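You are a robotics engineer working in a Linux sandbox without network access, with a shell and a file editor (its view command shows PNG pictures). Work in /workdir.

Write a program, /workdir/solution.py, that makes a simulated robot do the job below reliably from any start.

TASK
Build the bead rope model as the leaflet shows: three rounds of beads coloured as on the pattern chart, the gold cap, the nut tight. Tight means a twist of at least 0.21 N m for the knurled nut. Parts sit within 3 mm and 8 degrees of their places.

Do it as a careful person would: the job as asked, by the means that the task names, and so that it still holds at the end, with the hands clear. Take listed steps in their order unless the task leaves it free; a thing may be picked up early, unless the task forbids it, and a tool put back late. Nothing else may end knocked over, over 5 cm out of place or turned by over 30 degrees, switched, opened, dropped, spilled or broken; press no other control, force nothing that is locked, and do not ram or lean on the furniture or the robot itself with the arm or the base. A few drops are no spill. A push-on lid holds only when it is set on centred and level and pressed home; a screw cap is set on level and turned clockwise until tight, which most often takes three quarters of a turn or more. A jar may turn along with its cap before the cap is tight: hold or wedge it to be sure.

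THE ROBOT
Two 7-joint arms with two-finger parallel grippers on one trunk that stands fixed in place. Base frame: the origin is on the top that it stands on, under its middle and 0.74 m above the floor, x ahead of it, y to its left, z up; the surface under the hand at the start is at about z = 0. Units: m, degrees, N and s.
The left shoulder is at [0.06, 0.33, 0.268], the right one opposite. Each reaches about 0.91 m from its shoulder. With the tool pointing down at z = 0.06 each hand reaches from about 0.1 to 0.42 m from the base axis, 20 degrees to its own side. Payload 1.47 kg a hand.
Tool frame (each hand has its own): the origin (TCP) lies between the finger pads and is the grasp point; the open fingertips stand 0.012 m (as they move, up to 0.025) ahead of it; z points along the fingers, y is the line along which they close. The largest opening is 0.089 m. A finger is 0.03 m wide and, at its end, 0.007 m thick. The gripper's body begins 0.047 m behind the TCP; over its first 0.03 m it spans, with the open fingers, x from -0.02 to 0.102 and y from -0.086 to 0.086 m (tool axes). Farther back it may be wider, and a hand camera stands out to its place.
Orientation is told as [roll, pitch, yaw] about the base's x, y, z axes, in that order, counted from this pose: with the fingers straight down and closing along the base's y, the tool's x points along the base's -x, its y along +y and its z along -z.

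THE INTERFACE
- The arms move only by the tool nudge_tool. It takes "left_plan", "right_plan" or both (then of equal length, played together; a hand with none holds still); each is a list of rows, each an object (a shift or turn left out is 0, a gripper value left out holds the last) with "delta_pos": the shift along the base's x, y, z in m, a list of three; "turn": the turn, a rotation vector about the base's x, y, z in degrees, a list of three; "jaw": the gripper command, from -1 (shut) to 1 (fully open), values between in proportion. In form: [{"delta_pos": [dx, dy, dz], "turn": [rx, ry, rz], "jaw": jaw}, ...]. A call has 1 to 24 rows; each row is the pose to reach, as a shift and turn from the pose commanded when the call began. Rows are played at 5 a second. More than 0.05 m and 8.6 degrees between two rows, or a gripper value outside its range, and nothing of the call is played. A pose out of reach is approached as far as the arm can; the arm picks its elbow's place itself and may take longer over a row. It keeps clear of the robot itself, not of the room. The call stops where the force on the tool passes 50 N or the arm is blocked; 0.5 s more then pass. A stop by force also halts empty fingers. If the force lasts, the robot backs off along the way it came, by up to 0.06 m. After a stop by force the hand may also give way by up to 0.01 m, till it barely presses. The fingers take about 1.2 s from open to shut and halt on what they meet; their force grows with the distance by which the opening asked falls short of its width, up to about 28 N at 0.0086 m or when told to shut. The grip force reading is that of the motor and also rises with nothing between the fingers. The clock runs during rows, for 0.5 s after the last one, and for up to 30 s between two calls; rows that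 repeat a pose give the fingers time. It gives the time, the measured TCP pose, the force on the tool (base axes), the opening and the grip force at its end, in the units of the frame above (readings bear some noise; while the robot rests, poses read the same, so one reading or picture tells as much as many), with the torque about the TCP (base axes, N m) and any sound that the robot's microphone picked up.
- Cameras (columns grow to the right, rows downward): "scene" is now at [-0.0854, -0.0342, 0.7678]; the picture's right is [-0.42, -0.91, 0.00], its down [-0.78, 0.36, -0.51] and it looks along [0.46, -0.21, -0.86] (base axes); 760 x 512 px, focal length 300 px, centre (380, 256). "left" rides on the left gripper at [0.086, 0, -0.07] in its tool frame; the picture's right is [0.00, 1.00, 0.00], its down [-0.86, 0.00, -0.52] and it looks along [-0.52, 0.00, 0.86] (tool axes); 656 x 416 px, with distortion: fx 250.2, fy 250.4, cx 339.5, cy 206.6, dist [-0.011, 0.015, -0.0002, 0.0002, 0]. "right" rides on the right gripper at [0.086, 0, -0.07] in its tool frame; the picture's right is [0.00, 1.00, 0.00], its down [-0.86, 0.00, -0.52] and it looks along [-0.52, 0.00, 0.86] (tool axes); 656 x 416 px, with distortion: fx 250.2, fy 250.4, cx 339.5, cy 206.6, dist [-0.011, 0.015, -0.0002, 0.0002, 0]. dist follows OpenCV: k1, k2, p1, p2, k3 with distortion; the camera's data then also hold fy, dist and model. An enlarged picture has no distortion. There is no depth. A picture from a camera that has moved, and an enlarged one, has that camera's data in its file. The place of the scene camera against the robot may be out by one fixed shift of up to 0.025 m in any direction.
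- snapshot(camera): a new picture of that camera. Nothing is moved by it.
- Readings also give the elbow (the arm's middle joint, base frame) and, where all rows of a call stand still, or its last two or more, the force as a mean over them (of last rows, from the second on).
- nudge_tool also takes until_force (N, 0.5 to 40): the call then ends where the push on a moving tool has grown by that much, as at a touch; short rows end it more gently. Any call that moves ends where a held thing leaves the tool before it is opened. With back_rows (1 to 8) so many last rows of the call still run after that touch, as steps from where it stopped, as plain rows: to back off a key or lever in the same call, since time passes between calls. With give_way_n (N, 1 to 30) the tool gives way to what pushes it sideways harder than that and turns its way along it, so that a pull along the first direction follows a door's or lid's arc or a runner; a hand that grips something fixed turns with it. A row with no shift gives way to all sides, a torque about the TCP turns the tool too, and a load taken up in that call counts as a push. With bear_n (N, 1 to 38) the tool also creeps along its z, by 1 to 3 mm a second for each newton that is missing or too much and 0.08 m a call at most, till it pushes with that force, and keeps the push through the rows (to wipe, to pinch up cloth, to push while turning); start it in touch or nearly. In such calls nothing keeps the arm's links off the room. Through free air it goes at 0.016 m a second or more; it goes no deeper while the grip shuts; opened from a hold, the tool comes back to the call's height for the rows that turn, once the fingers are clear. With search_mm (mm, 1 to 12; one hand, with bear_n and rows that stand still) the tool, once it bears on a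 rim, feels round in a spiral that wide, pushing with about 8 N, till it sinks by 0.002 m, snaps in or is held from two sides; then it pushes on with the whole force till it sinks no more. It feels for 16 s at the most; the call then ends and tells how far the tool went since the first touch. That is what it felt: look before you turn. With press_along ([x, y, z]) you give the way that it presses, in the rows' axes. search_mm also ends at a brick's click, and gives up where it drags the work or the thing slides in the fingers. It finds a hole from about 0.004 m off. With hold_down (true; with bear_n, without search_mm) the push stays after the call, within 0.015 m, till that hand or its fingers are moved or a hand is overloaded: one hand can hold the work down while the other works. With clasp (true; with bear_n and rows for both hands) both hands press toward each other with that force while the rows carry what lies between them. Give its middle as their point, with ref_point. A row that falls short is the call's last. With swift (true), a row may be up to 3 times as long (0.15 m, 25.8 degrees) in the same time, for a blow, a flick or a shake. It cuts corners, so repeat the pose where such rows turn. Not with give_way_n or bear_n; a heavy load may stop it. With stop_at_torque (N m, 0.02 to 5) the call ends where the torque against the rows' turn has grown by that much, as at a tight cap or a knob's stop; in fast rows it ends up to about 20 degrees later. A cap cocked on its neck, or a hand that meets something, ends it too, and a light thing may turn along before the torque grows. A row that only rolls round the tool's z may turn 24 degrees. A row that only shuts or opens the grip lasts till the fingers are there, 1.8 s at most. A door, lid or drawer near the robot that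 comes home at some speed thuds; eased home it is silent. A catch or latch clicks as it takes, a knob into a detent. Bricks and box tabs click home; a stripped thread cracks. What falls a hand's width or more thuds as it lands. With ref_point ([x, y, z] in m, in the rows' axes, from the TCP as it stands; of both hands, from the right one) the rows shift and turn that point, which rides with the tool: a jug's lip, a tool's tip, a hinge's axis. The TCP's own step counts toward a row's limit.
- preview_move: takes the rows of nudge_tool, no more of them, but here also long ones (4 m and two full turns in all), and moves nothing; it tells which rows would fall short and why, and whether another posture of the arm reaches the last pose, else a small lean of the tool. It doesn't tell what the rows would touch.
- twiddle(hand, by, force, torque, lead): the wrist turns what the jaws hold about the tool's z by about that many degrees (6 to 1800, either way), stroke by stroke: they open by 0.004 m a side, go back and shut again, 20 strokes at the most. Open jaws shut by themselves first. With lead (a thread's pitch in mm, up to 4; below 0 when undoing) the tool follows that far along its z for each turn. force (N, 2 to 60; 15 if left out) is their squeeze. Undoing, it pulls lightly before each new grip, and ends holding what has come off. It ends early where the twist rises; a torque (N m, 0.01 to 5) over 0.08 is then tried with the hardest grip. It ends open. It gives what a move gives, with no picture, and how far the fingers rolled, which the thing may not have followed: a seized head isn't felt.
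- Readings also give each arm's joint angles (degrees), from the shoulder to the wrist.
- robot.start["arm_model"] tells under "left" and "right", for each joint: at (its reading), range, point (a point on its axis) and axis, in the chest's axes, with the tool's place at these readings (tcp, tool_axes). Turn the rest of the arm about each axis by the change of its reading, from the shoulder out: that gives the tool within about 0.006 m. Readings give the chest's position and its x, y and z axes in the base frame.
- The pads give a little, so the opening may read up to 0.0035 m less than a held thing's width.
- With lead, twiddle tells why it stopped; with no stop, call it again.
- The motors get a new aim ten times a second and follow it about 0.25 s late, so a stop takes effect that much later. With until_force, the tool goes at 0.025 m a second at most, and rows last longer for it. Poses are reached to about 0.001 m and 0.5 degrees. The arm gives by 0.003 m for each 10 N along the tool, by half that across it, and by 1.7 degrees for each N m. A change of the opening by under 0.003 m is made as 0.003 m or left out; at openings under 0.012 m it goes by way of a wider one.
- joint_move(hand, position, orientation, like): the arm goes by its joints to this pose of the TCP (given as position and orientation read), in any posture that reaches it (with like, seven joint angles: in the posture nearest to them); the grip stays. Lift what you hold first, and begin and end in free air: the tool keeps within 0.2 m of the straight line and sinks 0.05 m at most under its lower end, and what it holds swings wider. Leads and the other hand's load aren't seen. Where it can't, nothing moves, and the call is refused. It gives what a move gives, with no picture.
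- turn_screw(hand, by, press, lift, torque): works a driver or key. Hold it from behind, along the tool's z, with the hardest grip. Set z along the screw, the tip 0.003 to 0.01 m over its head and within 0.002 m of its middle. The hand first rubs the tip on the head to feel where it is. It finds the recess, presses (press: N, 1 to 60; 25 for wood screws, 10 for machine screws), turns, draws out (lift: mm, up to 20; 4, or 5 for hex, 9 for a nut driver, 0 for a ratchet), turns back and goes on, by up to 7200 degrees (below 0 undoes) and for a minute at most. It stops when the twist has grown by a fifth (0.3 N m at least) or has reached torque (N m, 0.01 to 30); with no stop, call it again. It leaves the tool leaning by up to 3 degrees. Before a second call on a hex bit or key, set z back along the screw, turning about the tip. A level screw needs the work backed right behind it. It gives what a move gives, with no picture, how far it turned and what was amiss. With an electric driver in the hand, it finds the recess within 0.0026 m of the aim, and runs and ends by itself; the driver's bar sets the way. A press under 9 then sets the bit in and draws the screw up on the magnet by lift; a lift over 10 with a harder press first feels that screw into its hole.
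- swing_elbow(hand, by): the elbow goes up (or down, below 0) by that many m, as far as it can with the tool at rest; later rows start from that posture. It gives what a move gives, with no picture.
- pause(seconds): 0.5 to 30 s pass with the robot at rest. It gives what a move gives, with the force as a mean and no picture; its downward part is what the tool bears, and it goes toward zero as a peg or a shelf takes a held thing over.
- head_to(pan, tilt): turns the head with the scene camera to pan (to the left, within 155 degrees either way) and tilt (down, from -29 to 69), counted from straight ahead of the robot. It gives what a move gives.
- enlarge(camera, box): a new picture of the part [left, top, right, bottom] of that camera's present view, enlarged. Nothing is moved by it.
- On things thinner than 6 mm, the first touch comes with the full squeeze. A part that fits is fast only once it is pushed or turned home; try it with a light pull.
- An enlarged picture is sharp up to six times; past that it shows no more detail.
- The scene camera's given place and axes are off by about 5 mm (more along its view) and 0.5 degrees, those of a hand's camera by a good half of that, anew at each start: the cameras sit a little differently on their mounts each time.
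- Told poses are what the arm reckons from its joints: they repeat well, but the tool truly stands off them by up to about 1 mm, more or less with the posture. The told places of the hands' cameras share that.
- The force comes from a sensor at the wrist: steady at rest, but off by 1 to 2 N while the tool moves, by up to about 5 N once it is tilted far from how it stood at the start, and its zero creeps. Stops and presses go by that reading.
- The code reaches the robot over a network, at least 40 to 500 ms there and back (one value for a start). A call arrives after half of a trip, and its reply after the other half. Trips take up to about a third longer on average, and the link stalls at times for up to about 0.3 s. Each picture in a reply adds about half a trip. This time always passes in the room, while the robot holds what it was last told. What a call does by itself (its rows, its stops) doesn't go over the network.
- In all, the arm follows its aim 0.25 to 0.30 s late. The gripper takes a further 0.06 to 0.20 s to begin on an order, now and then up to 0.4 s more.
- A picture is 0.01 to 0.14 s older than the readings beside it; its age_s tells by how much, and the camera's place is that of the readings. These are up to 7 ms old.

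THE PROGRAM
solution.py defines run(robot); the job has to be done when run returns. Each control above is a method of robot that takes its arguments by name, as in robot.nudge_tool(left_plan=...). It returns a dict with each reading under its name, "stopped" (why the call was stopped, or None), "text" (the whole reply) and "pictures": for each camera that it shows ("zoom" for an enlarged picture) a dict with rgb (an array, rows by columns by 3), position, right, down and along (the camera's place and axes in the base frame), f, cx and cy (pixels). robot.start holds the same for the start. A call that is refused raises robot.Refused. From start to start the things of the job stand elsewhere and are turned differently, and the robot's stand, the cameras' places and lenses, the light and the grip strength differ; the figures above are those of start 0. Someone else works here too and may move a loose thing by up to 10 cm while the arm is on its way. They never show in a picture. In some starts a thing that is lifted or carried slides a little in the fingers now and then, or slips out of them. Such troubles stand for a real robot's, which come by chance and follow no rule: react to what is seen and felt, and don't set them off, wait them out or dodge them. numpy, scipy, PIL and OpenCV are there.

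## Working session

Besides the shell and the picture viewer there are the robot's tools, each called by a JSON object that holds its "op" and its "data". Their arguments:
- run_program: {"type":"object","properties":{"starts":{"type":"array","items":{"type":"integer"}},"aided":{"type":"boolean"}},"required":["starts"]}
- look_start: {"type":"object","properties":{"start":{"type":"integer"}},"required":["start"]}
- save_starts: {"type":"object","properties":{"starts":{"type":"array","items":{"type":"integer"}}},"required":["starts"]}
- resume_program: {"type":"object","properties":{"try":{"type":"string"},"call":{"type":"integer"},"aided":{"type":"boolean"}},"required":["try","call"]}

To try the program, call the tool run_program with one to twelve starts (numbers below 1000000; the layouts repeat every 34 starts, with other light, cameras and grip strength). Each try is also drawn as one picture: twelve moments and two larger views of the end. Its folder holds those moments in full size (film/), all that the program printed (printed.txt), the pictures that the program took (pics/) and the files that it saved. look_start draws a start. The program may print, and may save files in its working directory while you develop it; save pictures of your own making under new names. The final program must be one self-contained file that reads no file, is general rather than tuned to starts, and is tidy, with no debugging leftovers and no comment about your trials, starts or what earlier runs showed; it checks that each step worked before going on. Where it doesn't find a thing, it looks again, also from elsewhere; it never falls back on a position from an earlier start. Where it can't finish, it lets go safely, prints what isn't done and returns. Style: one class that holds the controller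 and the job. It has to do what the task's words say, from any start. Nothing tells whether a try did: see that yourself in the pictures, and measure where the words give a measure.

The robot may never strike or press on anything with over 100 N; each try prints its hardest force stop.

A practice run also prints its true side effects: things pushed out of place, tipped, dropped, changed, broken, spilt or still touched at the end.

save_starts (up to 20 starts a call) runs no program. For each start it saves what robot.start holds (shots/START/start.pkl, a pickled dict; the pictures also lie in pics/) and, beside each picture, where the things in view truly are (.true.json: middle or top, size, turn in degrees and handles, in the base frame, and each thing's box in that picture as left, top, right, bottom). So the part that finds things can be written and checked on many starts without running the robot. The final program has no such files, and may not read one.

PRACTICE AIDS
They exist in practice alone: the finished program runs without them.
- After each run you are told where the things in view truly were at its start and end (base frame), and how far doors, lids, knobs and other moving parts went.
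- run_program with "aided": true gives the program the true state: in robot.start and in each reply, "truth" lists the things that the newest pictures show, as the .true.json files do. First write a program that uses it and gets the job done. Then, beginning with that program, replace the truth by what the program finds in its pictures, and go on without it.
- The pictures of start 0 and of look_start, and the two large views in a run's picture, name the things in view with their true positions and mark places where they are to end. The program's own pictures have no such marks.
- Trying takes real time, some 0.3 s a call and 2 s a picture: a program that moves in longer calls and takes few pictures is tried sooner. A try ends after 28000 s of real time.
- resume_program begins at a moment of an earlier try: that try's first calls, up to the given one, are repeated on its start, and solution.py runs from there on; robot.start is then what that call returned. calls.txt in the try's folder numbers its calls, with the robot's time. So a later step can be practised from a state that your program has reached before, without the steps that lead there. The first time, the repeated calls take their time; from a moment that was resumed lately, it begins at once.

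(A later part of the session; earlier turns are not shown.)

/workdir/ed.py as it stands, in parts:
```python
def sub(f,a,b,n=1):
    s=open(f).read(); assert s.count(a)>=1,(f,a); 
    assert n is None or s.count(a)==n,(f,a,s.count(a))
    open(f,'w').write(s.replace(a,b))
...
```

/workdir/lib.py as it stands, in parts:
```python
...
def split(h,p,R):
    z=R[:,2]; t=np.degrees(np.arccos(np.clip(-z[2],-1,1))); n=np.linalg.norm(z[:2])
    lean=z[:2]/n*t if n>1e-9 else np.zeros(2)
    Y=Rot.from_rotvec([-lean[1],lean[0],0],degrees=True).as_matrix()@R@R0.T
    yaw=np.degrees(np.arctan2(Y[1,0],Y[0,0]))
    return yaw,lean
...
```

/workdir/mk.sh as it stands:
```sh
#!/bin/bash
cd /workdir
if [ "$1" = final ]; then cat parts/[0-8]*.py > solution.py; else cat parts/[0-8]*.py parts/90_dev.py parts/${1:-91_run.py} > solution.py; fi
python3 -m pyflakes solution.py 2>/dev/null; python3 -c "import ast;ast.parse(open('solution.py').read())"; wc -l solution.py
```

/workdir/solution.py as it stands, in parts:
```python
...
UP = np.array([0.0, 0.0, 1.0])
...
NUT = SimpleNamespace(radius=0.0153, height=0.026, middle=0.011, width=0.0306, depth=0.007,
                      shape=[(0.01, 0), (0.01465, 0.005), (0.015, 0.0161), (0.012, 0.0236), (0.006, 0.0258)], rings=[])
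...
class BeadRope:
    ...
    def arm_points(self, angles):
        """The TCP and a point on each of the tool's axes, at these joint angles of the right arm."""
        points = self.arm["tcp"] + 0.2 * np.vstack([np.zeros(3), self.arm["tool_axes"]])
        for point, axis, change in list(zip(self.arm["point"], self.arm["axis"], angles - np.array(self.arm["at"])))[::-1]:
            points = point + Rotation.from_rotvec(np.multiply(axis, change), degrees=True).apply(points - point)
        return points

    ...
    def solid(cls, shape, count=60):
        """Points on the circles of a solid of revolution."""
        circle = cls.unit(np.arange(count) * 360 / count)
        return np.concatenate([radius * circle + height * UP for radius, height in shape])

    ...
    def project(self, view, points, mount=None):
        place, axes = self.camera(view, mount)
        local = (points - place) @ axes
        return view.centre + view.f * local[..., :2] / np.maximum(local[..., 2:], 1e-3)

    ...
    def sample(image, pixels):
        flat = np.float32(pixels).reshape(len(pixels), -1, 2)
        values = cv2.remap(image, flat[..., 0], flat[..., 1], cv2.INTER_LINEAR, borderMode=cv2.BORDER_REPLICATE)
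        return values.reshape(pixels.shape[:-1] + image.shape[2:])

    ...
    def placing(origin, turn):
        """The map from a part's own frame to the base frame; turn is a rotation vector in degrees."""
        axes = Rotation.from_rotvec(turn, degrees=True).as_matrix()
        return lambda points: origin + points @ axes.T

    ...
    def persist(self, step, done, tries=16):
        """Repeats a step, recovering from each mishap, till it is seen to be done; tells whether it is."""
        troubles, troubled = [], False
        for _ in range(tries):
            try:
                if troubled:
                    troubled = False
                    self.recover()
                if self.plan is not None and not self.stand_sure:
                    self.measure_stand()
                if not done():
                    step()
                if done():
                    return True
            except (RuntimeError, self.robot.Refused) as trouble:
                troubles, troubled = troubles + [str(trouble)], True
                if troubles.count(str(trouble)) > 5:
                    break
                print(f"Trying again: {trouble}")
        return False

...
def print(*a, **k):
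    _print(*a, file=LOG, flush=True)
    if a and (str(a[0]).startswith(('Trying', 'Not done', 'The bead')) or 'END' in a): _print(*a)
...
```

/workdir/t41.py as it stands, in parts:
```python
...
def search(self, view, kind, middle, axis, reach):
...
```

```bash
cd /workdir; ./mk.sh final; cat > chk.py <<'E'
import ast,re,collections
s=open('solution.py').read(); t=ast.parse(s)
words=collections.Counter(re.findall(r'[A-Za-z_]\w*',s))
for n in ast.walk(t):
    if isinstance(n,ast.FunctionDef) and words[n.name]<2: print('unused def',n.name)
    if isinstance(n,(ast.Import,ast.ImportFrom)):
        for a in n.names:
            if words[a.asname or a.name]<2: print('unused import',a.name)
for n in t.body:
    if isinstance(n,ast.Assign):
        for x in ast.walk(n.targets[0]):
            if isinstance(x,ast.Name) and words[x.id]<2: print('unused const',x.id)
for f in ast.walk(t):
    if isinstance(f,ast.FunctionDef):
        st={x.id for x in ast.walk(f) if isinstance(x,ast.Name) and isinstance(x.ctx,ast.Store)}|{a.arg for a in f.args.args}
        ld={x.id for x in ast.walk(f) if isinstance(x,ast.Name) and isinstance(x.ctx,ast.Load)}
        u=st-ld-{'_','self'}
        if u: print('unused local',f.name,u)
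at=collections.Counter((x.attr,type(x.ctx).__name__) for x in ast.walk(t) if isinstance(x,ast.Attribute))
for (a,c) in list(at):
    if c=='Store' and not at[(a,'Load')]: print('attr never read',a)
L=s.split('\n'); print('max len',max(map(len,L)),[ (i+1,len(l)) for i,l in enumerate(L) if len(l)>130])
print([ (i+1,l) for i,l in enumerate(L) if re.search(r'truth|open\(|pickle|debug|trial|start \d|print\(',l)])
E
python3 chk.py; cat parts/20_vision.py
```

```text
1608 solution.py
unused def __init__
max len 136 [(206, 132), (330, 132), (384, 136), (844, 131), (905, 131), (1045, 133)]
[(1575, '                print(f"Trying again: {trouble}")'), (1602, '        print("Not done: " + ", ".join(missing) if missing else "The bead rope model is built and its nut is tight.")')]
    # ------------------------------------------------------------------ pictures

    def lens_of(self, picture, hand):
        """A hand camera's place and axes in the tool frame, with its focal length, centre and size."""
        place, axes = self.tool(hand)
        facing = Rotation.from_matrix(np.array([picture[name] for name in ("right", "down", "along")]).T).as_matrix()
        return SimpleNamespace(place=(picture["position"] - place) @ axes, axes=axes.T @ facing, f=picture["f"],
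                               centre=np.array([picture["cx"], picture["cy"]]), size=np.array(picture["rgb"].shape[1::-1]))

    def view_from(self, tool, opening, hand="right", lens=None):
        """The geometry of a picture taken at this place and axes of the TCP, with a mask of the hand's own fingers."""
        lens = lens or self.lenses[hand]
        place, axes = tool
        view = SimpleNamespace(f=lens.f, centre=lens.centre, size=lens.size, hand=hand, tool=tool,
                               told=(place + axes @ self.lenses[hand].place, axes @ self.lenses[hand].axes),
                               fingers=np.zeros(lens.size[::-1], np.uint8))
        face, tip = opening / 2, self.fingertip(opening)
        pad = [(x, face + thick, tip - back) for x in (-0.015, 0.015) for thick, back in ((0, 0), (0.007, 0), (0, 0.04), (0.014, 0.04))]
        links = [(x, y, z) for x in (-0.018, 0.018) for y, z in (
            (face + 0.002, tip - 0.04), (face + 0.018, tip - 0.038), (face + 0.037, tip - 0.06), (0.05, -0.09), (0.012, -0.08))]
        margin = 0.0005 if self.calibrated and hand == "right" else 0.005
        for part in (pad, links):
            for side in (-1, 1):
                self.paint(view, view.fingers, place + np.multiply(part, [1, side, 1]) @ axes.T, margin)
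        return view

    def make_view(self, picture, hand="right"):
        """A picture just taken, undistorted and white-balanced, with its geometry."""
        lens = self.lens_of(picture, hand)
        view = self.view_from(self.tool(hand), self.width(hand), hand, lens)
        rgb = np.asarray(picture["rgb"], np.float32) / 255
        if picture.get("dist") is not None:
            matrix = np.array([[lens.f, 0, lens.centre[0]], [0, lens.f, lens.centre[1]], [0, 0, 1]])
            told = matrix + np.diag([0, picture.get("fy", lens.f) - lens.f, 0])
            maps = cv2.initUndistortRectifyMap(told, np.asarray(picture["dist"], float), None, matrix,
                                               tuple(map(int, lens.size)), cv2.CV_32FC1)
            rgb = cv2.remap(rgb, *maps, cv2.INTER_LINEAR, borderMode=cv2.BORDER_REPLICATE)
            view.fingers[(np.minimum(*maps) < 0) | (maps[0] > lens.size[0] - 1) | (maps[1] > lens.size[1] - 1)] = 1
        if hand not in self.white:
            _, saturation, value = cv2.split(cv2.cvtColor(rgb, cv2.COLOR_RGB2HSV))
            grey = rgb[(saturation < 0.3) & (value > 0.2) & (value < 0.9)]
            self.white[hand] = np.median(grey / grey.mean(1, keepdims=True), 0) if len(grey) else np.ones(3, np.float32)
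        view.rgb = rgb / self.white[hand]
        view.hsv = cv2.cvtColor(cv2.GaussianBlur(view.rgb, (0, 0), 0.6), cv2.COLOR_RGB2HSV)
        view.hsv[..., 0] = (view.hsv[..., 0] + 90) % 360 - 90
        return view

    def look(self, hand="right"):
        return self.make_view(self.robot.snapshot(camera=hand)["pictures"][hand], hand)

    def look_closely(self, points):
        """An enlarged picture of these points, taken at rest."""
        self.order("pause", seconds=0.5)
        whole = self.view_from(self.tool(), self.width())
        pixels = self.project(whole, points).clip(0, whole.size)
        share = np.clip((np.ptp(pixels, axis=0) / whole.size).max(), 0.17, 1)
        corner = np.clip((pixels.min(0) + pixels.max(0) - share * whole.size) / 2, 0, (1 - share) * whole.size)
        box = [int(value) for value in (*corner, *(corner + share * whole.size))]
        return self.make_view(self.robot.enlarge(camera="right", box=box)["pictures"]["zoom"])

    def camera(self, view, mount=None):
        """Place and axes of a view's camera, corrected by how it sits on its mount."""
        mount = self.mount[view.hand] if mount is None else mount
        place, axes = view.told
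        return place + axes @ mount[:3], axes @ Rotation.from_rotvec(mount[3:]).as_matrix()

    def project(self, view, points, mount=None):
        place, axes = self.camera(view, mount)
        local = (points - place) @ axes
        return view.centre + view.f * local[..., :2] / np.maximum(local[..., 2:], 1e-3)

    def on_level(self, view, pixel, height):
        """Where a pixel's ray meets a level plane, or None."""
        place, axes = self.camera(view)
        ray = axes @ np.append((pixel - view.centre) / view.f, 1)
        return place + ray * (height - place[2]) / ray[2] if ray[2] < -0.2 * np.linalg.norm(ray) else None

    def scale(self, view, points):
        """Pixels to a metre at these points."""
        place, axes = self.camera(view)
        return view.f / np.maximum((points - place) @ axes[:, 2], 1e-3)

    def paint(self, view, mask, points, margin=0.0):
        """Marks the picture of the points' convex hull, grown by the margin, in a mask."""
        place, axes = self.camera(view)
        points = (points[:, None] + margin * np.vstack([axes.T[:2], -axes.T[:2]])).reshape(-1, 3)
        depth = (points - place) @ axes[:, 2]
        ahead, behind = points[depth >= 0.01], points[depth < 0.01]
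        if not len(ahead):
            return
        if len(behind):
            share = (depth[depth >= 0.01, None] - 0.01) / (depth[depth >= 0.01, None] - depth[depth < 0.01])
            ahead = np.vstack([ahead, (ahead[:, None] + share[..., None] * (behind - ahead[:, None])).reshape(-1, 3)])
        hull = cv2.convexHull(np.round(self.project(view, ahead)).clip(-30000, 30000).astype(np.int32))
        cv2.fillConvexPoly(mask, hull, 1)
        cv2.polylines(mask, [hull], True, 1, 2)

    @staticmethod
    def unmasked(view, pixels, mask, border=2):
        inside = ((pixels >= border) & (pixels < view.size - 1 - border)).all(-1)
        column, row = np.moveaxis(np.clip(pixels + 0.5, 0, view.size - 1).astype(int), -1, 0)
        return inside & (mask[row, column] == 0)

    @staticmethod
    def sample(image, pixels):
        flat = np.float32(pixels).reshape(len(pixels), -1, 2)
        values = cv2.remap(image, flat[..., 0], flat[..., 1], cv2.INTER_LINEAR, borderMode=cv2.BORDER_REPLICATE)
        return values.reshape(pixels.shape[:-1] + image.shape[2:])

    @staticmethod
    def tinted(hsv, name):
        low, high = HUES[name]
        least = {"wood": 0.2, "yellow": 0.4}.get(name, 0.3)
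        return (hsv[..., 0] > low) & (hsv[..., 0] < high) & (hsv[..., 1] > least) & (hsv[..., 2] > 0.07)

    # ------------------------------------------------------------------ the boards

    @classmethod
    def board_points(cls, pose, spots):
        """Points (across, up) of a board that stands at pose = [x, y, heading of its lower edge]."""
        pose = np.asarray(pose)[..., None, :]
        slope = cls.unit(pose[..., 2] + 90) * np.cos(BOARD_LEAN) + UP * np.sin(BOARD_LEAN)
        return pose * [1, 1, 0] + spots[:, :1] * cls.unit(pose[..., 2]) + spots[:, 1:] * slope

    def board_corners(self, name):
        """The corners of a board, from a bead's height up, and the points on the desk under its upper ones."""
        half = BOARDS[name][0] / 2
        front = self.board_points(self.boards[name], np.array(list(product((-half, half), (BEAD.height, BOARD_HEIGHT)))))
        return np.vstack([front, front[1::2] * [1, 1, 0]])

    def find_board(self, name, views):
        """The pose at which the board's drawings match the views best, or None."""
        width, marks = BOARDS[name]

        def pattern(pitch):
            across, up = np.arange(pitch / 2, width, pitch) - width / 2, np.arange(pitch / 2, 0.27, pitch)
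            spots = np.stack(np.meshgrid(across, up), -1).reshape(-1, 2)
            shade = np.ones(len(spots))
            for u, v, a, b, level in marks:
                depth = (1 - np.linalg.norm((spots - (u, v)) / (a, b), axis=1)) * min(a, b)
                shade = np.minimum(shade, 1 - (1 - level) * np.clip(0.5 + depth / 0.008, 0, 1))
            return spots, shade

        def score(poses, spots, shade):
            points, total = self.board_points(poses, spots), 0
            for view, image in zip(views, images):
                pixels = self.project(view, points)
                seen = self.unmasked(view, pixels, view.fingers)
                count = seen.sum(-1, keepdims=True) + 1e-6
                values = self.sample(image, pixels.clip(-9, 9999))
                a, b = ((x - (x * seen).sum(-1, keepdims=True) / count) * seen for x in (values, shade))
                match = (a * b).sum(-1) / np.sqrt(((a * a).sum(-1) + 0.02 * count[:, 0]) * ((b * b).sum(-1) + 0.01))
                total = total + np.maximum(match, 0) ** 3 * count[:, 0] / len(shade)
            return total

        images = [np.log(cv2.GaussianBlur(view.rgb.min(2), (0, 0), 1.5) + 0.03) for view in views]
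        step = width / 12
        grid = np.stack(np.meshgrid(np.arange(0.2, 1.0, step), np.arange(-0.7, 0.4, step), np.arange(-60, 61, 10)), -1)
        grid = grid.reshape(-1, 3)
        grid[:, 2] += np.degrees(np.arctan2(grid[:, 1], grid[:, 0])) - 60
        spots, shade = pattern(width / 20)
        coarse = np.concatenate([np.flatnonzero(part)[::max(part.sum() // 25, 1)] for part in (shade < 0.5, shade > 0.95)])
        scores = np.concatenate([score(part, spots[coarse], shade[coarse])
                                 for part in np.array_split(grid, len(grid) // 2000 + 1)])
        near = grid[np.argsort(-scores)[:300]]
        near = near[np.argsort(-score(near, spots, shade))[:4]]
        best = min((minimize(lambda pose: -score(pose[None], spots, shade)[0], start, method="Nelder-Mead",
                             options={"initial_simplex": start + np.vstack([np.zeros(3), np.diag([0.01, 0.01, 5])]),
                                      "xatol": 0.05, "fatol": 0.002}) for start in near), key=lambda result: result.fun)
        return best.x if -best.fun > 0.5 else None

    def read_chart(self, views):
        """The colours of the three rounds, anticlockwise from the chart's right; None if a dot is unclear."""
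        around = np.array([(0, 0), (1, 0), (-1, 0), (0, 1), (0, -1)]) * 0.004
        points = self.board_points(self.boards["chart"], (CHART_DOTS[:, :, None] + around).reshape(-1, 2))
        votes = np.zeros((len(COLOURS), len(points)))
        for view in views:
            pixels = self.project(view, points)
            hsv = self.sample(view.hsv, pixels.clip(-9, 9999))
            votes += [self.tinted(hsv, colour) & self.unmasked(view, pixels, view.fingers) for colour in COLOURS]
        votes = votes.reshape(len(COLOURS), 3, 6, -1).sum(-1)
        if (votes.max(0) < np.maximum(4, 0.75 * votes.sum(0))).any():
            return None
        return [[COLOURS[k] for k in row] for row in votes.argmax(0)]

    # ------------------------------------------------------------------ things on the desk

    def blind_mask(self, view):
        """Pixels in which the desk isn't seen: the fingers, the boards and the stand."""
        mask = view.fingers.copy()
        for name in self.boards:
            self.paint(view, mask, self.board_corners(name)[:4], 0.003)
        if self.held is not None:
            self.paint(view, mask, self.held_points(view.tool, 0.003))
        if self.stand is not None:
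            shape = [(PIN_RING + BEAD.radius, z) for z in (STAND_FLOOR, STAND_FLOOR + BEAD.height * max(self.filled))]
            self.paint(view, mask, self.pin_foot(None) + self.solid(shape, 24), 0.002)
            if self.capped:
                self.paint(view, mask, self.pin_foot(None) + self.solid([(CAP.radius, 0.09), (CAP.radius, 0.13)], 24), 0.002)
        return mask

    def blobs(self, view, kind, mask, blind, split=True):
        """The round patches of a mask that are as large as a part of this kind would be there."""
        found, near_blind = [], cv2.dilate(blind, np.ones((3, 3), np.uint8))
        for contour in cv2.findContours(np.uint8(mask & (blind == 0)), cv2.RETR_EXTERNAL, cv2.CHAIN_APPROX_NONE)[0]:
            hull = cv2.convexHull(contour)
            moments = cv2.moments(hull)
            if moments["m00"] < 20:
                continue
            pixel = np.array([moments["m10"], moments["m01"]]) / moments["m00"]
            place = self.on_level(view, pixel, BLOB_HEIGHT)
            if place is None or not (-0.2 < place[0] < 1.0 and -0.85 < place[1] < 0.4):
                continue
            slant = np.hypot(1, np.linalg.norm(pixel - view.centre) / view.f)
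            radius = PARTS[kind].radius * self.scale(view, place)
            size = (moments["m00"] + cv2.arcLength(hull, True) / 2) / (np.pi * radius ** 2 * slant)
            spread = np.linalg.eigvalsh([[moments["mu20"], moments["mu11"]], [moments["mu11"], moments["mu02"]]])
            cut = 1 - self.unmasked(view, contour[:, 0].astype(float), near_blind, 1).mean()
            if 0.55 < size < 1.55 and spread[1] < (1.5 * slant) ** 2 * spread[0] and cut < 0.15:
                if self.stands_out(view, kind, contour[:, 0] - pixel, pixel):
                    found.append(SimpleNamespace(kind=kind, place=place, range=np.linalg.norm(place - self.camera(view)[0])))
            elif split and 1 < size < 6 and radius > 6:
                for piece in self.pieces(view, contour, 0.65 * radius):
                    found += self.blobs(view, kind, piece, blind, split=False)
        return found

    def stands_out(self, view, kind, spokes, pixel):
        """Tells a part from a shadow or a stain: it has a sharp outline, and the nut is dark and grey all over."""
        outward = spokes / (np.linalg.norm(spokes, axis=1, keepdims=True) + 1e-9)
        inner, outer = (np.log(self.sample(view.rgb, pixel + spokes + step * outward) + 0.03) for step in (-2.5, 3))
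        sharpness = np.median(np.linalg.norm(outer - inner, axis=1))
        if kind != "nut":
            return sharpness > 0.3
        return sharpness > 0.5 and np.median(self.sample(view.hsv, pixel + 0.6 * spokes)[:, 1]) < 0.25

    @staticmethod
    def pieces(view, contour, neck):
        """Masks of the parts of a patch that hang together by narrow necks."""
        patch = cv2.drawContours(np.zeros_like(view.fingers), [contour], 0, 1, -1)
        count, cores = cv2.connectedComponents(np.uint8(cv2.distanceTransform(patch, cv2.DIST_L2, 5) > neck))
        return [cv2.distanceTransform(np.uint8(cores != core), cv2.DIST_L2, 5) < neck for core in range(1, count)]

    def masks(self, view):
        """For each kind of part, masks of the pixels that have its colour, the widest last."""
        masks = {colour: [self.tinted(view.hsv, colour)] for colour in COLOURS}
        value = view.hsv[..., 2]
        span = int(6 * NUT.radius * view.f / self.camera(view)[0][2]) | 1
        desk = cv2.morphologyEx(value, cv2.MORPH_CLOSE, np.ones((span, span), np.uint8))
        plain = (view.hsv[..., 1] < 0.4) & ~np.any([mask[0] for mask in masks.values()], 0) | (value < 0.07)
        return dict(masks, cap=masks["yellow"], nut=[(value < share * desk) & plain for share in (0.35, 0.45, 0.55)])

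    def detect(self, view):
        """The loose beads, the cap and the nut that a view shows. The dark nut isn't sought in the shade under the boards."""
        blind, shaded = self.blind_mask(view), self.blind_mask(view)
        for name in self.boards:
            self.paint(view, shaded, self.board_corners(name), 0.003)
        found = self.agreed([blob for kind, masks in self.masks(view).items() for mask in masks
                             for blob in self.blobs(view, kind, mask, shaded if kind == "nut" else blind)], 0.015)
        taken = [(self.shoulders["right"], 0.08), (np.zeros(2), 0.06)] + [(s.place[:2], 0.024) for s in found if s.kind != "nut"]
        if self.stand is not None:
            taken.append((self.stand[:2], STAND_RADIUS))
        return [seen for seen in found
                if seen.kind != "nut" or all(np.linalg.norm(seen.place[:2] - place) > gap for place, gap in taken)]

    @staticmethod
    def agreed(sightings, spread):
        """Groups sightings of the same kind and place; gives each group's mean, the best seen first."""
        groups = []
        for seen in sorted(sightings, key=lambda s: s.range):
            group = next((g for g in groups if g[0].kind == seen.kind and np.linalg.norm(g[0].place - seen.place) < spread), None)
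            groups.append([seen]) if group is None else group.append(seen)
        things = [SimpleNamespace(kind=g[0].kind, axis=UP, votes=len(g), range=g[0].range,
                                  place=np.average([s.place for s in g], 0, [s.range ** -4 for s in g])) for g in groups]
        return sorted(things, key=lambda thing: (-thing.votes, thing.range))

    def spot_stand(self, views):
        """The middle of the wooden disc on the grey desk, roughly, or None. Once known, it is sought near its last place."""
        step = 0.004
        grid = np.stack(np.meshgrid(np.arange(0.05, 0.9, step), np.arange(-0.75, 0.3, step), [0.02], indexing="ij"), -1)[:, :, 0]
        offsets = np.arange(-23, 24) * step
        radius = np.hypot(*np.meshgrid(offsets, offsets))
        rim, beside = np.float32((radius > 0.046) & (radius < 0.066)), np.float32((radius > 0.072) & (radius < 0.09))
        wood, seen = np.zeros(grid.shape[:2], np.float32), np.zeros(grid.shape[:2], np.float32)
        for view in views:
            blind = view.fingers.copy()
            for name in self.boards:
                self.paint(view, blind, self.board_corners(name), 0.003)
            pixels = self.project(view, grid).clip(-9, 9999)
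            clear = self.unmasked(view, pixels, blind)
            seen += clear
            wood += clear * self.sample(np.float32(self.tinted(view.hsv, "wood")), pixels)
        shares = [cv2.filter2D(wood / np.maximum(seen, 1), -1, kernel / kernel.sum()) for kernel in (rim, beside)]
        match = shares[0] - shares[1]
        if self.stand is not None:
            match[np.linalg.norm(grid[..., :2] - self.stand[:2], axis=2) > 0.15] = 0
        best = np.unravel_index(match.argmax(), match.shape)
        return grid[best][:2] if match[best] > 0.3 else None
```

```bash
cd /workdir; cat parts/25_fit.py
```

```text
    # ------------------------------------------------------------------ fitting shapes to edges

    def outline(self, view, points, place, count=90, mount=None):
        """Evenly spread points on a convex solid's outline, in its own frame, with their outward normals in the picture."""
        pixels = self.project(view, place(points), mount)
        hull = cv2.convexHull(np.float32(pixels), returnPoints=False)[:, 0]
        following = np.roll(hull, -1)
        sides = pixels[following] - pixels[hull]
        lengths = np.linalg.norm(sides, axis=1) + 1e-9
        ends = np.cumsum(lengths)
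        along = (np.arange(count) + 0.5) / count * ends[-1]
        k = np.searchsorted(ends, along)
        share = ((ends[k] - along) / lengths[k])[:, None]
        normals = sides[k, ::-1] * [1, -1] / lengths[k, None]
        normals *= np.sign(((pixels[hull[k]] - pixels[hull].mean(0)) * normals).sum(1, keepdims=True))
        return points[hull[k]] * share + points[following[k]] * (1 - share), normals

    def edges(self, image, pixels, normals, reach, half=None, length=2.0):
        """Shift along each normal to the clearest edge, and its strength.

        A one-channel image must fall outwards; with half, a pair of edges that far to either side is sought.
        """
        extra = 1.0 if half is None else np.ceil(half.max()) + 1.0
        steps = np.arange(-np.ceil(reach) - extra, np.ceil(reach) + extra + 0.01, 0.5)
        beside = np.linspace(-length, length, 5)[:, None] * (normals[:, ::-1] * [1, -1])[:, None, None]
        profile = self.sample(image, pixels[:, None, None] + steps[:, None, None] * normals[:, None, None] + beside).mean(2)
        slope = np.zeros_like(profile)
        slope[:, 2:-2] = profile[:, :-4] - profile[:, 4:] + profile[:, 1:-3] - profile[:, 3:-1]
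        slope = np.linalg.norm(slope, axis=2) if slope.ndim == 3 else np.maximum(slope, 0)
        if half is not None:
            slope = np.array([np.sqrt(np.interp(steps - h, steps, s) * np.interp(steps + h, steps, s))
                              for s, h in zip(slope, half)])
        weighted = slope * np.where(np.abs(steps) <= reach, 1 - 0.3 * (steps / reach) ** 2, 0)
        k, rows = weighted.argmax(1).clip(1, len(steps) - 2), np.arange(len(pixels))
        before, peak, after = (slope[rows, k + d] for d in (-1, 0, 1))
        fine = np.clip(0.5 * (before - after) / np.minimum(before - 2 * peak + after, -1e-9), -1, 1)
        return steps[k] + 0.5 * fine, peak * ((peak >= before) & (peak >= after))

    def trace(self, view, image, points, normals, place, reach, mask, mount=None, half=None, least=0.03):
        """Matches model points with edges of the picture."""
        pixels = self.project(view, place(points), mount)
        keep = self.unmasked(view, pixels, mask)
        if not keep.any():
            return []
        points, normals, pixels = points[keep], normals[keep], pixels[keep]
        shift, strength = self.edges(image, pixels, normals, reach, None if half is None else half[keep],
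                                     2.0 if half is None else 4.0)
        return [SimpleNamespace(view=view, points=points, normals=normals, targets=pixels + shift[:, None] * normals,
                                strength=strength, weights=np.clip(strength / least - 1, 0, 2) / 2)]

    def fit(self, start, doubt, pose_of, traces_of, reaches):
        """Moves a model's parameters till its edges lie on the picture's; gives them and the share of edges that agree."""
        def misses(values, traces):
            place, mount = pose_of(values)
            return np.concatenate([((self.project(t.view, place(t.points), mount) - t.targets) * t.normals).sum(1)
                                   for t in traces])

        start, doubt = np.asarray(start, float), np.asarray(doubt, float)
        values = start.copy()
        for reach in reaches:
            traces = traces_of(values, reach)
            if not traces:
                return values, 0.0
            weights = np.concatenate([t.weights for t in traces])
            for _ in range(4):
                miss = misses(values, traces)
                slopes = np.array([misses(values + step, traces) - miss for step in np.diag(doubt * 1e-3)]).T * 1e3
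                trust = weights / (1 + (miss / (0.3 * reach)) ** 2)
                values = values - doubt * np.linalg.solve((slopes.T * trust) @ slopes + np.eye(len(values)),
                                                          (slopes.T * trust) @ miss + (values - start) / doubt)
        return values, float(np.mean((np.abs(misses(values, traces)) < 1.5) & (weights > 0)))

    @staticmethod
    def placing(origin, turn):
        """The map from a part's own frame to the base frame; turn is a rotation vector in degrees."""
        axes = Rotation.from_rotvec(turn, degrees=True).as_matrix()
        return lambda points: origin + points @ axes.T

    def stand_traces(self, view, place, reach, mount=None, rim=True, pins=True):
        """The edges of the stand's wooden disc and of its pins, as far as beads, pins and fingers leave them free."""
        feet, tops = np.vstack([PIN_RING * self.unit(np.arange(6) * 60.0), np.zeros(3)]), [PIN_TOP] * 6 + [ROD_TOP]
        columns = [(foot, 0.0045, top + 0.002) for foot, top in zip(place(feet), tops)]
        for foot, count in zip(place(feet), self.filled):
            top = STAND_FLOOR + count * BEAD.height
            columns += [(foot, BEAD.radius + 0.001, top - 0.003), (foot, BEAD.radius - 0.003, top + 0.001)][:2 * count]
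        eye, mask = self.camera(view, mount)[0], view.fingers.copy()
        if self.held is not None:
            self.paint(view, mask, self.held_points(view.tool, 0.002))
        if self.capped:
            self.paint(view, mask, place(self.solid(CAP.shape + CAP.rings, 24) + CAP_SEAT * UP), 0.003)

        def free(points):
            rays = place(points) - eye
            clear = np.ones(len(points), bool)
            for foot, radius, top in columns:
                nearest = rays[:, :2] @ (foot - eye)[:2] / ((rays[:, :2] ** 2).sum(1) + 1e-9)
                entry = (top - eye[2]) / rays[:, 2]
                passing = eye + np.minimum(np.maximum(nearest, entry), 1)[:, None] * rays
                own = (np.linalg.norm((rays + eye - foot)[:, :2], axis=1) < 1e-4) & (radius < 0.01)
                clear &= (entry > 1) | (np.linalg.norm((passing - foot)[:, :2], axis=1) > radius) | own
            return clear

        traces = []
        if rim:
            points, normals = self.outline(view, self.solid(STAND_SHAPE, 90), place, 120, mount)
            keep = free(points)
            red, blue = view.rgb[..., 0], view.rgb[..., 2]
            image = view.rgb if reach < 3 else cv2.GaussianBlur(np.minimum((red - blue) / (red + blue + 0.03), 0.3), (0, 0), 1)
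            traces += self.trace(view, image, points[keep], normals[keep], place, reach, mask, mount)
        if pins:
            points = np.array([foot + UP * z for foot, top in zip(feet, tops) for z in np.arange(top - 0.003, 0.045, -0.004)])
            points = points[free(points)]
            if len(points):
                along = self.project(view, place(points + 0.001 * UP), mount) - self.project(view, place(points), mount)
                normals = along[:, ::-1] * [1, -1] / (np.linalg.norm(along, axis=1, keepdims=True) + 1e-9)
                half = np.where(points[:, :2].any(1), PIN_RADIUS, ROD_RADIUS) * self.scale(view, place(points))
                traces += self.trace(view, view.rgb, points, normals, place, min(reach, 5), mask, mount, half)
        return traces

    def fit_stand(self, view, guess, turned=True):
        """The stand's [x, y, heading] in one close view, from a guess that is good to about 1 cm, or None.

        Unless it may have been turned, the guess's heading counts for more than a few glimpses of pins.
        """
        def pose_of(values):
            return self.placing(values[[0, 1, 3]], UP * values[2]), None

        def rim(values, reach):
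            return self.stand_traces(view, pose_of(values)[0], reach, pins=False)

        def whole(values, reach):
            return self.stand_traces(view, pose_of(values)[0], reach)

        def match(heading):
            place = self.placing(values[[0, 1, 3]], UP * heading)
            strengths = [t.strength for t in self.stand_traces(view, place, 1.5, rim=False)]
            return np.mean(np.minimum(strengths, 0.3)) if strengths else 0

        wide = 0.012 * self.scale(view, np.append(guess[:2], 0.02))
        lift = 0.0002 if self.calibrated else 0.005
        values, _ = self.fit(np.append(guess, 0), [0.02, 0.02, 1, lift], pose_of, rim, (wide, wide / 2, 5, 3))
        values[2] = max(guess[2] + np.arange(-30, 30, 1.5), key=match) if turned else guess[2]
        values, share = self.fit(values, [0.003, 0.003, 3 if turned else 0.3, lift], pose_of, whole, (4, 2.5, 2))
        return values[:3] if share > 0.5 else None

    def fit_mount(self, views, guesses):
        """The camera's shift and turn on its mount and the stand's pose, from views all round the stand, or None."""
        def pose_of(values):
            return self.placing(values[:3] * [1, 1, 0], UP * values[2]), values[3:]

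        def traces_of(values, reach):
            place, mount = pose_of(values)
            return [t for view in views for t in self.stand_traces(view, place, reach, mount, pins=reach < 6)]

        headings = np.array([guess[2] for guess in guesses])
        heading = headings[0] + np.median((headings - headings[0] + 30) % 60 - 30)
        start = np.concatenate([np.mean(guesses, 0)[:2], [heading], self.mount["right"]])
        values, share = self.fit(start, [0.01, 0.01, 5] + [0.003] * 3 + [0.006] * 3, pose_of, traces_of, (24, 12, 6, 4, 3, 2, 2))
        return (values[3:], values[:3]) if share > 0.6 else None

    def ring(self, view, radius, height, place, count=40):
        """Points on a circle about a part's axis, with their outward normals in the picture."""
        points = self.solid([(radius, height)], count)
        pixels = self.project(view, place(points))
        normals = (np.roll(pixels, -1, 0) - np.roll(pixels, 1, 0))[:, ::-1] * [1, -1]
        normals *= np.sign(((pixels - pixels.mean(0)) * normals).sum(1, keepdims=True))
        return points, normals / (np.linalg.norm(normals, axis=1, keepdims=True) + 1e-9)

    def fit_part(self, view, kind, middle, axis, moves, doubt, reaches=(10, 6, 3, 2), mask=None):
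        """A part's middle and axis in the base frame, from a guess, with the share of its edges that agree.

        The moves are the directions in which it may be shifted (three) and the lines about which it may be turned (two).
        """
        part, upright = PARTS[kind], Rotation.align_vectors([axis], [UP])[0]
        shade, body = np.log(view.rgb + 0.05) / 3, self.solid(part.shape, 48)
        mask = view.fingers if mask is None else mask

        def pose_of(values):
            turn = Rotation.from_rotvec(values[3:] @ moves[3:], degrees=True) * upright
            return self.placing(middle + values[:3] @ moves[:3] - turn.apply(part.middle * UP), turn.as_rotvec(degrees=True)), None

        def traces_of(values, reach):
            place = pose_of(values)[0]
            foot, top = place(np.array([0 * UP, part.height * UP]))
            faces = (self.camera(view)[0] - top) @ (top - foot) > 0.1 * part.height * np.linalg.norm(self.camera(view)[0] - top)
            lines = [self.outline(view, body, place, 50)] + [self.ring(view, *ring, place) for ring in part.rings if faces]
            return [t for line in lines for t in self.trace(view, shade, *line, place, reach, mask)]

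        values, share = self.fit(np.zeros(5), doubt, pose_of, traces_of, reaches)
        found, above = pose_of(values)[0](np.array([part.middle * UP, (part.middle + 1) * UP]))
        support = sum(np.minimum(trace.strength / 0.2, 1).sum() - 0.2 * len(trace.points) for trace in traces_of(values, 1.5))
        return SimpleNamespace(kind=kind, middle=found, axis=above - found, share=share, support=support)

    def fit_held(self, view):
        """The held part's middle and axis in the tool frame, or None if the view doesn't show it."""
        place, axes = view.tool
        kind, middle, axis = self.held.kind, self.held.middle, self.held.axis
        moves, doubt = np.vstack([axes.T, axes.T[:2]]), [0.003, 0.001, 0.003, 2, 10]
        guesses = [(middle, axis)]
        for _ in range(2):
            best = max((self.fit_part(view, kind, place + axes @ m, axes @ a, moves, doubt) for m, a in guesses),
                       key=lambda fit: fit.share)
            if best.share > 0.75:
                break
            guesses = [(middle + [x, 0, z], Rotation.from_euler("y", tilt, degrees=True).apply(axis))
                       for x in (-0.004, 0, 0.004) for z in np.arange(-0.008, 0.0081, 0.002) for tilt in (-15, 0, 15)]
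        if best.share < 0.5:
            return None
        return SimpleNamespace(kind=kind, middle=(best.middle - place) @ axes, axis=best.axis @ axes, share=best.share)

    def slide_nut(self, view, shade, guess, tilt, heading, reach):
        """Slides the outline of the nut, resting at this tilt, over the desk; gives the pose at which it matches best."""
        turn = Rotation.from_euler("yz", [tilt, heading], degrees=True)
        body = turn.apply(self.solid(NUT.shape, 48) - NUT.middle * UP)
        middle = self.on_level(view, self.project(view, guess), -body[:, 2].min())
        points, normals = self.outline(view, body, self.placing(middle, np.zeros(3)), 60)
        middles = middle + np.array(list(product(*[np.arange(-reach, reach, 0.0003)] * 2, [0])))
        pixels, step = self.project(view, middles[:, None] + points), 0.0003 * self.scale(view, middle) * normals
        matches = np.sqrt(np.minimum(np.abs(self.sample(shade, pixels + step) - self.sample(shade, pixels - step)), 0.15)).mean(1)
        return SimpleNamespace(middle=middles[matches.argmax()], turn=turn, axis=turn.apply(UP), match=matches.max())

    def fit_nut(self, view, thing):
        """The dark nut on the desk, or None. Each way to rest is judged by the outline, the knurl's run and the black hole."""
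        def likeness(fit):
            eye = self.camera(view)[0] - fit.middle
            eye = fit.turn.inv().apply(eye / np.linalg.norm(eye))
            seen = (side[1:] + side[:-1]) @ eye > 0.6 * NUT.radius
            pixels = self.project(view, fit.middle + fit.turn.apply(side.reshape(-1, 3)).reshape(side.shape))
            angles = 2 * np.arctan2(*np.diff(pixels, axis=0)[seen].T[::-1])
            knurl = -(self.sample(grain, pixels[1:][seen]) * np.column_stack([np.cos(angles), np.sin(angles)])).sum(1).mean()
            darkness = level - self.sample(darkest, self.project(view, fit.middle - [0.9 * NUT.middle * fit.axis]))[0]
            return fit.match + 0.2 * knurl + 0.2 * np.clip(darkness + 0.6 * eye[2], -0.3, 0.3) * (eye[2] < -0.2)

        blur = 0.0002 * self.scale(view, thing.place)
        shade = cv2.GaussianBlur(np.log(view.hsv[..., 2] + 0.05), (0, 0), blur)
        dy, dx = np.gradient(shade - cv2.GaussianBlur(shade, (0, 0), 5 * blur))
        tensor = cv2.GaussianBlur(np.dstack([dx * dx - dy * dy, 2 * dx * dy, dx * dx + dy * dy]), (0, 0), 4 * blur)
        grain = tensor[..., :2] / (tensor[..., 2:] + 1e-12)
        darkest = cv2.erode(cv2.GaussianBlur(shade, (0, 0), 2 * blur), np.ones((int(9 * blur) + 1,) * 2, np.uint8))
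        radii, heights = np.transpose(NUT.shape)
        side = np.array([self.solid([(np.interp(z, heights, radii), z - NUT.middle)], 48) for z in np.arange(0.003, 0.023, 0.001)])
        rough = max((self.slide_nut(view, shade, thing.place, 90, heading, 0.011) for heading in range(0, 360, 60)),
                    key=lambda fit: fit.match).middle
        level = np.percentile(self.sample(shade, self.project(view, rough + self.solid([(0.005, 0), (0.01, 0)]))), 25)
        best = max((self.slide_nut(view, shade, rough, tilt, heading, 0.004) for tilt in NUT_TILTS
                    for heading in range(0, 360, 8 if tilt % 180 else 360)), key=likeness)
        return best if best.match > 0.28 else None

    def fit_resting(self, view, thing):
        """A part on the desk, upright or else fallen over: its middle and axis, or None if the view doesn't show it."""
        def fallen(tilt, heading):
            axis = Rotation.from_euler("yz", [tilt, heading], degrees=True).apply(UP)
            moves = np.vstack([np.eye(3), UP, self.unit(heading + 90)])
            return self.fit_part(view, thing.kind, middle, axis, moves, [0.003, 0.003, 0.0002, 10, 5], (16, 10, 6, 3, 2))

        if thing.kind == "nut":
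            return self.fit_nut(view, thing)
        part, moves = PARTS[thing.kind], np.eye(3)[[0, 1, 2, 0, 1]]
        middles = np.append(thing.place[:2], part.middle) + np.vstack([np.zeros(3), self.solid([(0.18 * part.radius, 0)], 6)])
        fit = max((self.fit_part(view, thing.kind, middle, UP, moves, [0.003, 0.003, 0.0003, 0.1, 0.1]) for middle in middles),
                  key=lambda other: other.share)
        if fit.share < 0.7 and thing.kind != "cap":
            middle = self.on_level(view, self.project(view, fit.middle), part.radius - 0.001)
            others = [fallen(tilt, heading) for tilt in (56, 90) for heading in np.arange(0, 360, 20.0)]
            fit = max([fit, *others], key=lambda other: other.support + 5 * (other is fit))
        return fit if fit.share > 0.45 else None
```

```bash
cd /workdir; cat ed.py; for n in 206 330 384 844 905 1045; do sed -n "${n}p" solution.py; done
```

```text
def sub(f,a,b,n=1):
    s=open(f).read(); assert s.count(a)>=1,(f,a); 
    assert n is None or s.count(a)==n,(f,a,s.count(a))
    open(f,'w').write(s.replace(a,b))
H='parts/00_head.py'; M='parts/10_motion.py'; V='parts/20_vision.py'; F='parts/25_fit.py'; P='parts/30_map.py'; J='parts/40_job.py'
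            others = least_squares(lambda rest: (self.arm_points(np.insert(rest, 2, third)) - wanted).ravel(), np.delete(angles, 2))
        boxes += [(-0.019, 0.019, 0.01, face + 0.022, tip - 0.05, tip - 0.04), (-0.02, 0.02, 0.01, face + 0.042, -0.09, tip - 0.05),
        pad = [(x, face + thick, tip - back) for x in (-0.015, 0.015) for thick, back in ((0, 0), (0.007, 0), (0, 0.04), (0.014, 0.04))]
            return self.placing(middle + values[:3] @ moves[:3] - turn.apply(part.middle * UP), turn.as_rotvec(degrees=True)), None
        side = np.array([self.solid([(np.interp(z, heights, radii), z - NUT.middle)], 48) for z in np.arange(0.003, 0.023, 0.001)])
        hsv = self.sample(view.hsv, self.project(view, middle + self.solid([(0.55 * radius, top), (0.8 * radius, top - 0.005)], 16)))
```

```bash
cd /workdir; cat > e33.py <<'E'
from ed import *
sub(M,"""            others = least_squares(lambda rest: (self.arm_points(np.insert(rest, 2, third)) - wanted).ravel(), np.delete(angles, 2))
""","""            others = least_squares(lambda rest: (self.arm_points(np.insert(rest, 2, third)) - wanted).ravel(),
                                   np.delete(angles, 2))
""")
sub(M,"""        boxes += [(-0.019, 0.019, 0.01, face + 0.022, tip - 0.05, tip - 0.04), (-0.02, 0.02, 0.01, face + 0.042, -0.09, tip - 0.05),
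""","""        boxes += [(-0.019, 0.019, 0.01, face + 0.022, tip - 0.05, tip - 0.04),
                  (-0.02, 0.02, 0.01, face + 0.042, -0.09, tip - 0.05),
""")
sub(V,"""        pad = [(x, face + thick, tip - back) for x in (-0.015, 0.015) for thick, back in ((0, 0), (0.007, 0), (0, 0.04), (0.014, 0.04))]
""","""        pad = [(x, face + thick, tip - back) for x in (-0.015, 0.015)
               for thick, back in ((0, 0), (0.007, 0), (0, 0.04), (0.014, 0.04))]
""")
sub(F,"""            return self.placing(middle + values[:3] @ moves[:3] - turn.apply(part.middle * UP), turn.as_rotvec(degrees=True)), None
""","""            foot = middle + values[:3] @ moves[:3] - turn.apply(part.middle * UP)
            return self.placing(foot, turn.as_rotvec(degrees=True)), None
""")
sub(F,"""        side = np.array([self.solid([(np.interp(z, heights, radii), z - NUT.middle)], 48) for z in np.arange(0.003, 0.023, 0.001)])
""","""        side = np.array([self.solid([(np.interp(z, heights, radii), z - NUT.middle)], 48)
                         for z in np.arange(0.003, 0.023, 0.001)])
""")
sub(P,"""        hsv = self.sample(view.hsv, self.project(view, middle + self.solid([(0.55 * radius, top), (0.8 * radius, top - 0.005)], 16)))
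""","""        points = middle + self.solid([(0.55 * radius, top), (0.8 * radius, top - 0.005)], 16)
        hsv = self.sample(view.hsv, self.project(view, points))
""")
sub(V,"""            groups.append([seen]) if group is None else group.append(seen)
""","""            if group is None:
                groups.append([seen])
            else:
                group.append(seen)
""")
sub(J,"except (RuntimeError, self.robot.Refused) as trouble:","except (RuntimeError, ValueError, self.robot.Refused) as trouble:")
E
python3 e33.py; ./mk.sh final; python3 chk.py; diff -r parts parts_033 | grep -c '^[<>]'; cp solution.py final_034.py; md5sum solution.py
```

```text
1617 solution.py
unused def __init__
max len 130 []
[(1584, '                print(f"Trying again: {trouble}")'), (1611, '        print("Not done: " + ", ".join(missing) if missing else "The bead rope model is built and its nut is tight.")')]
25
5649beac37a40bff1b095cd41a694f0c  solution.py
```

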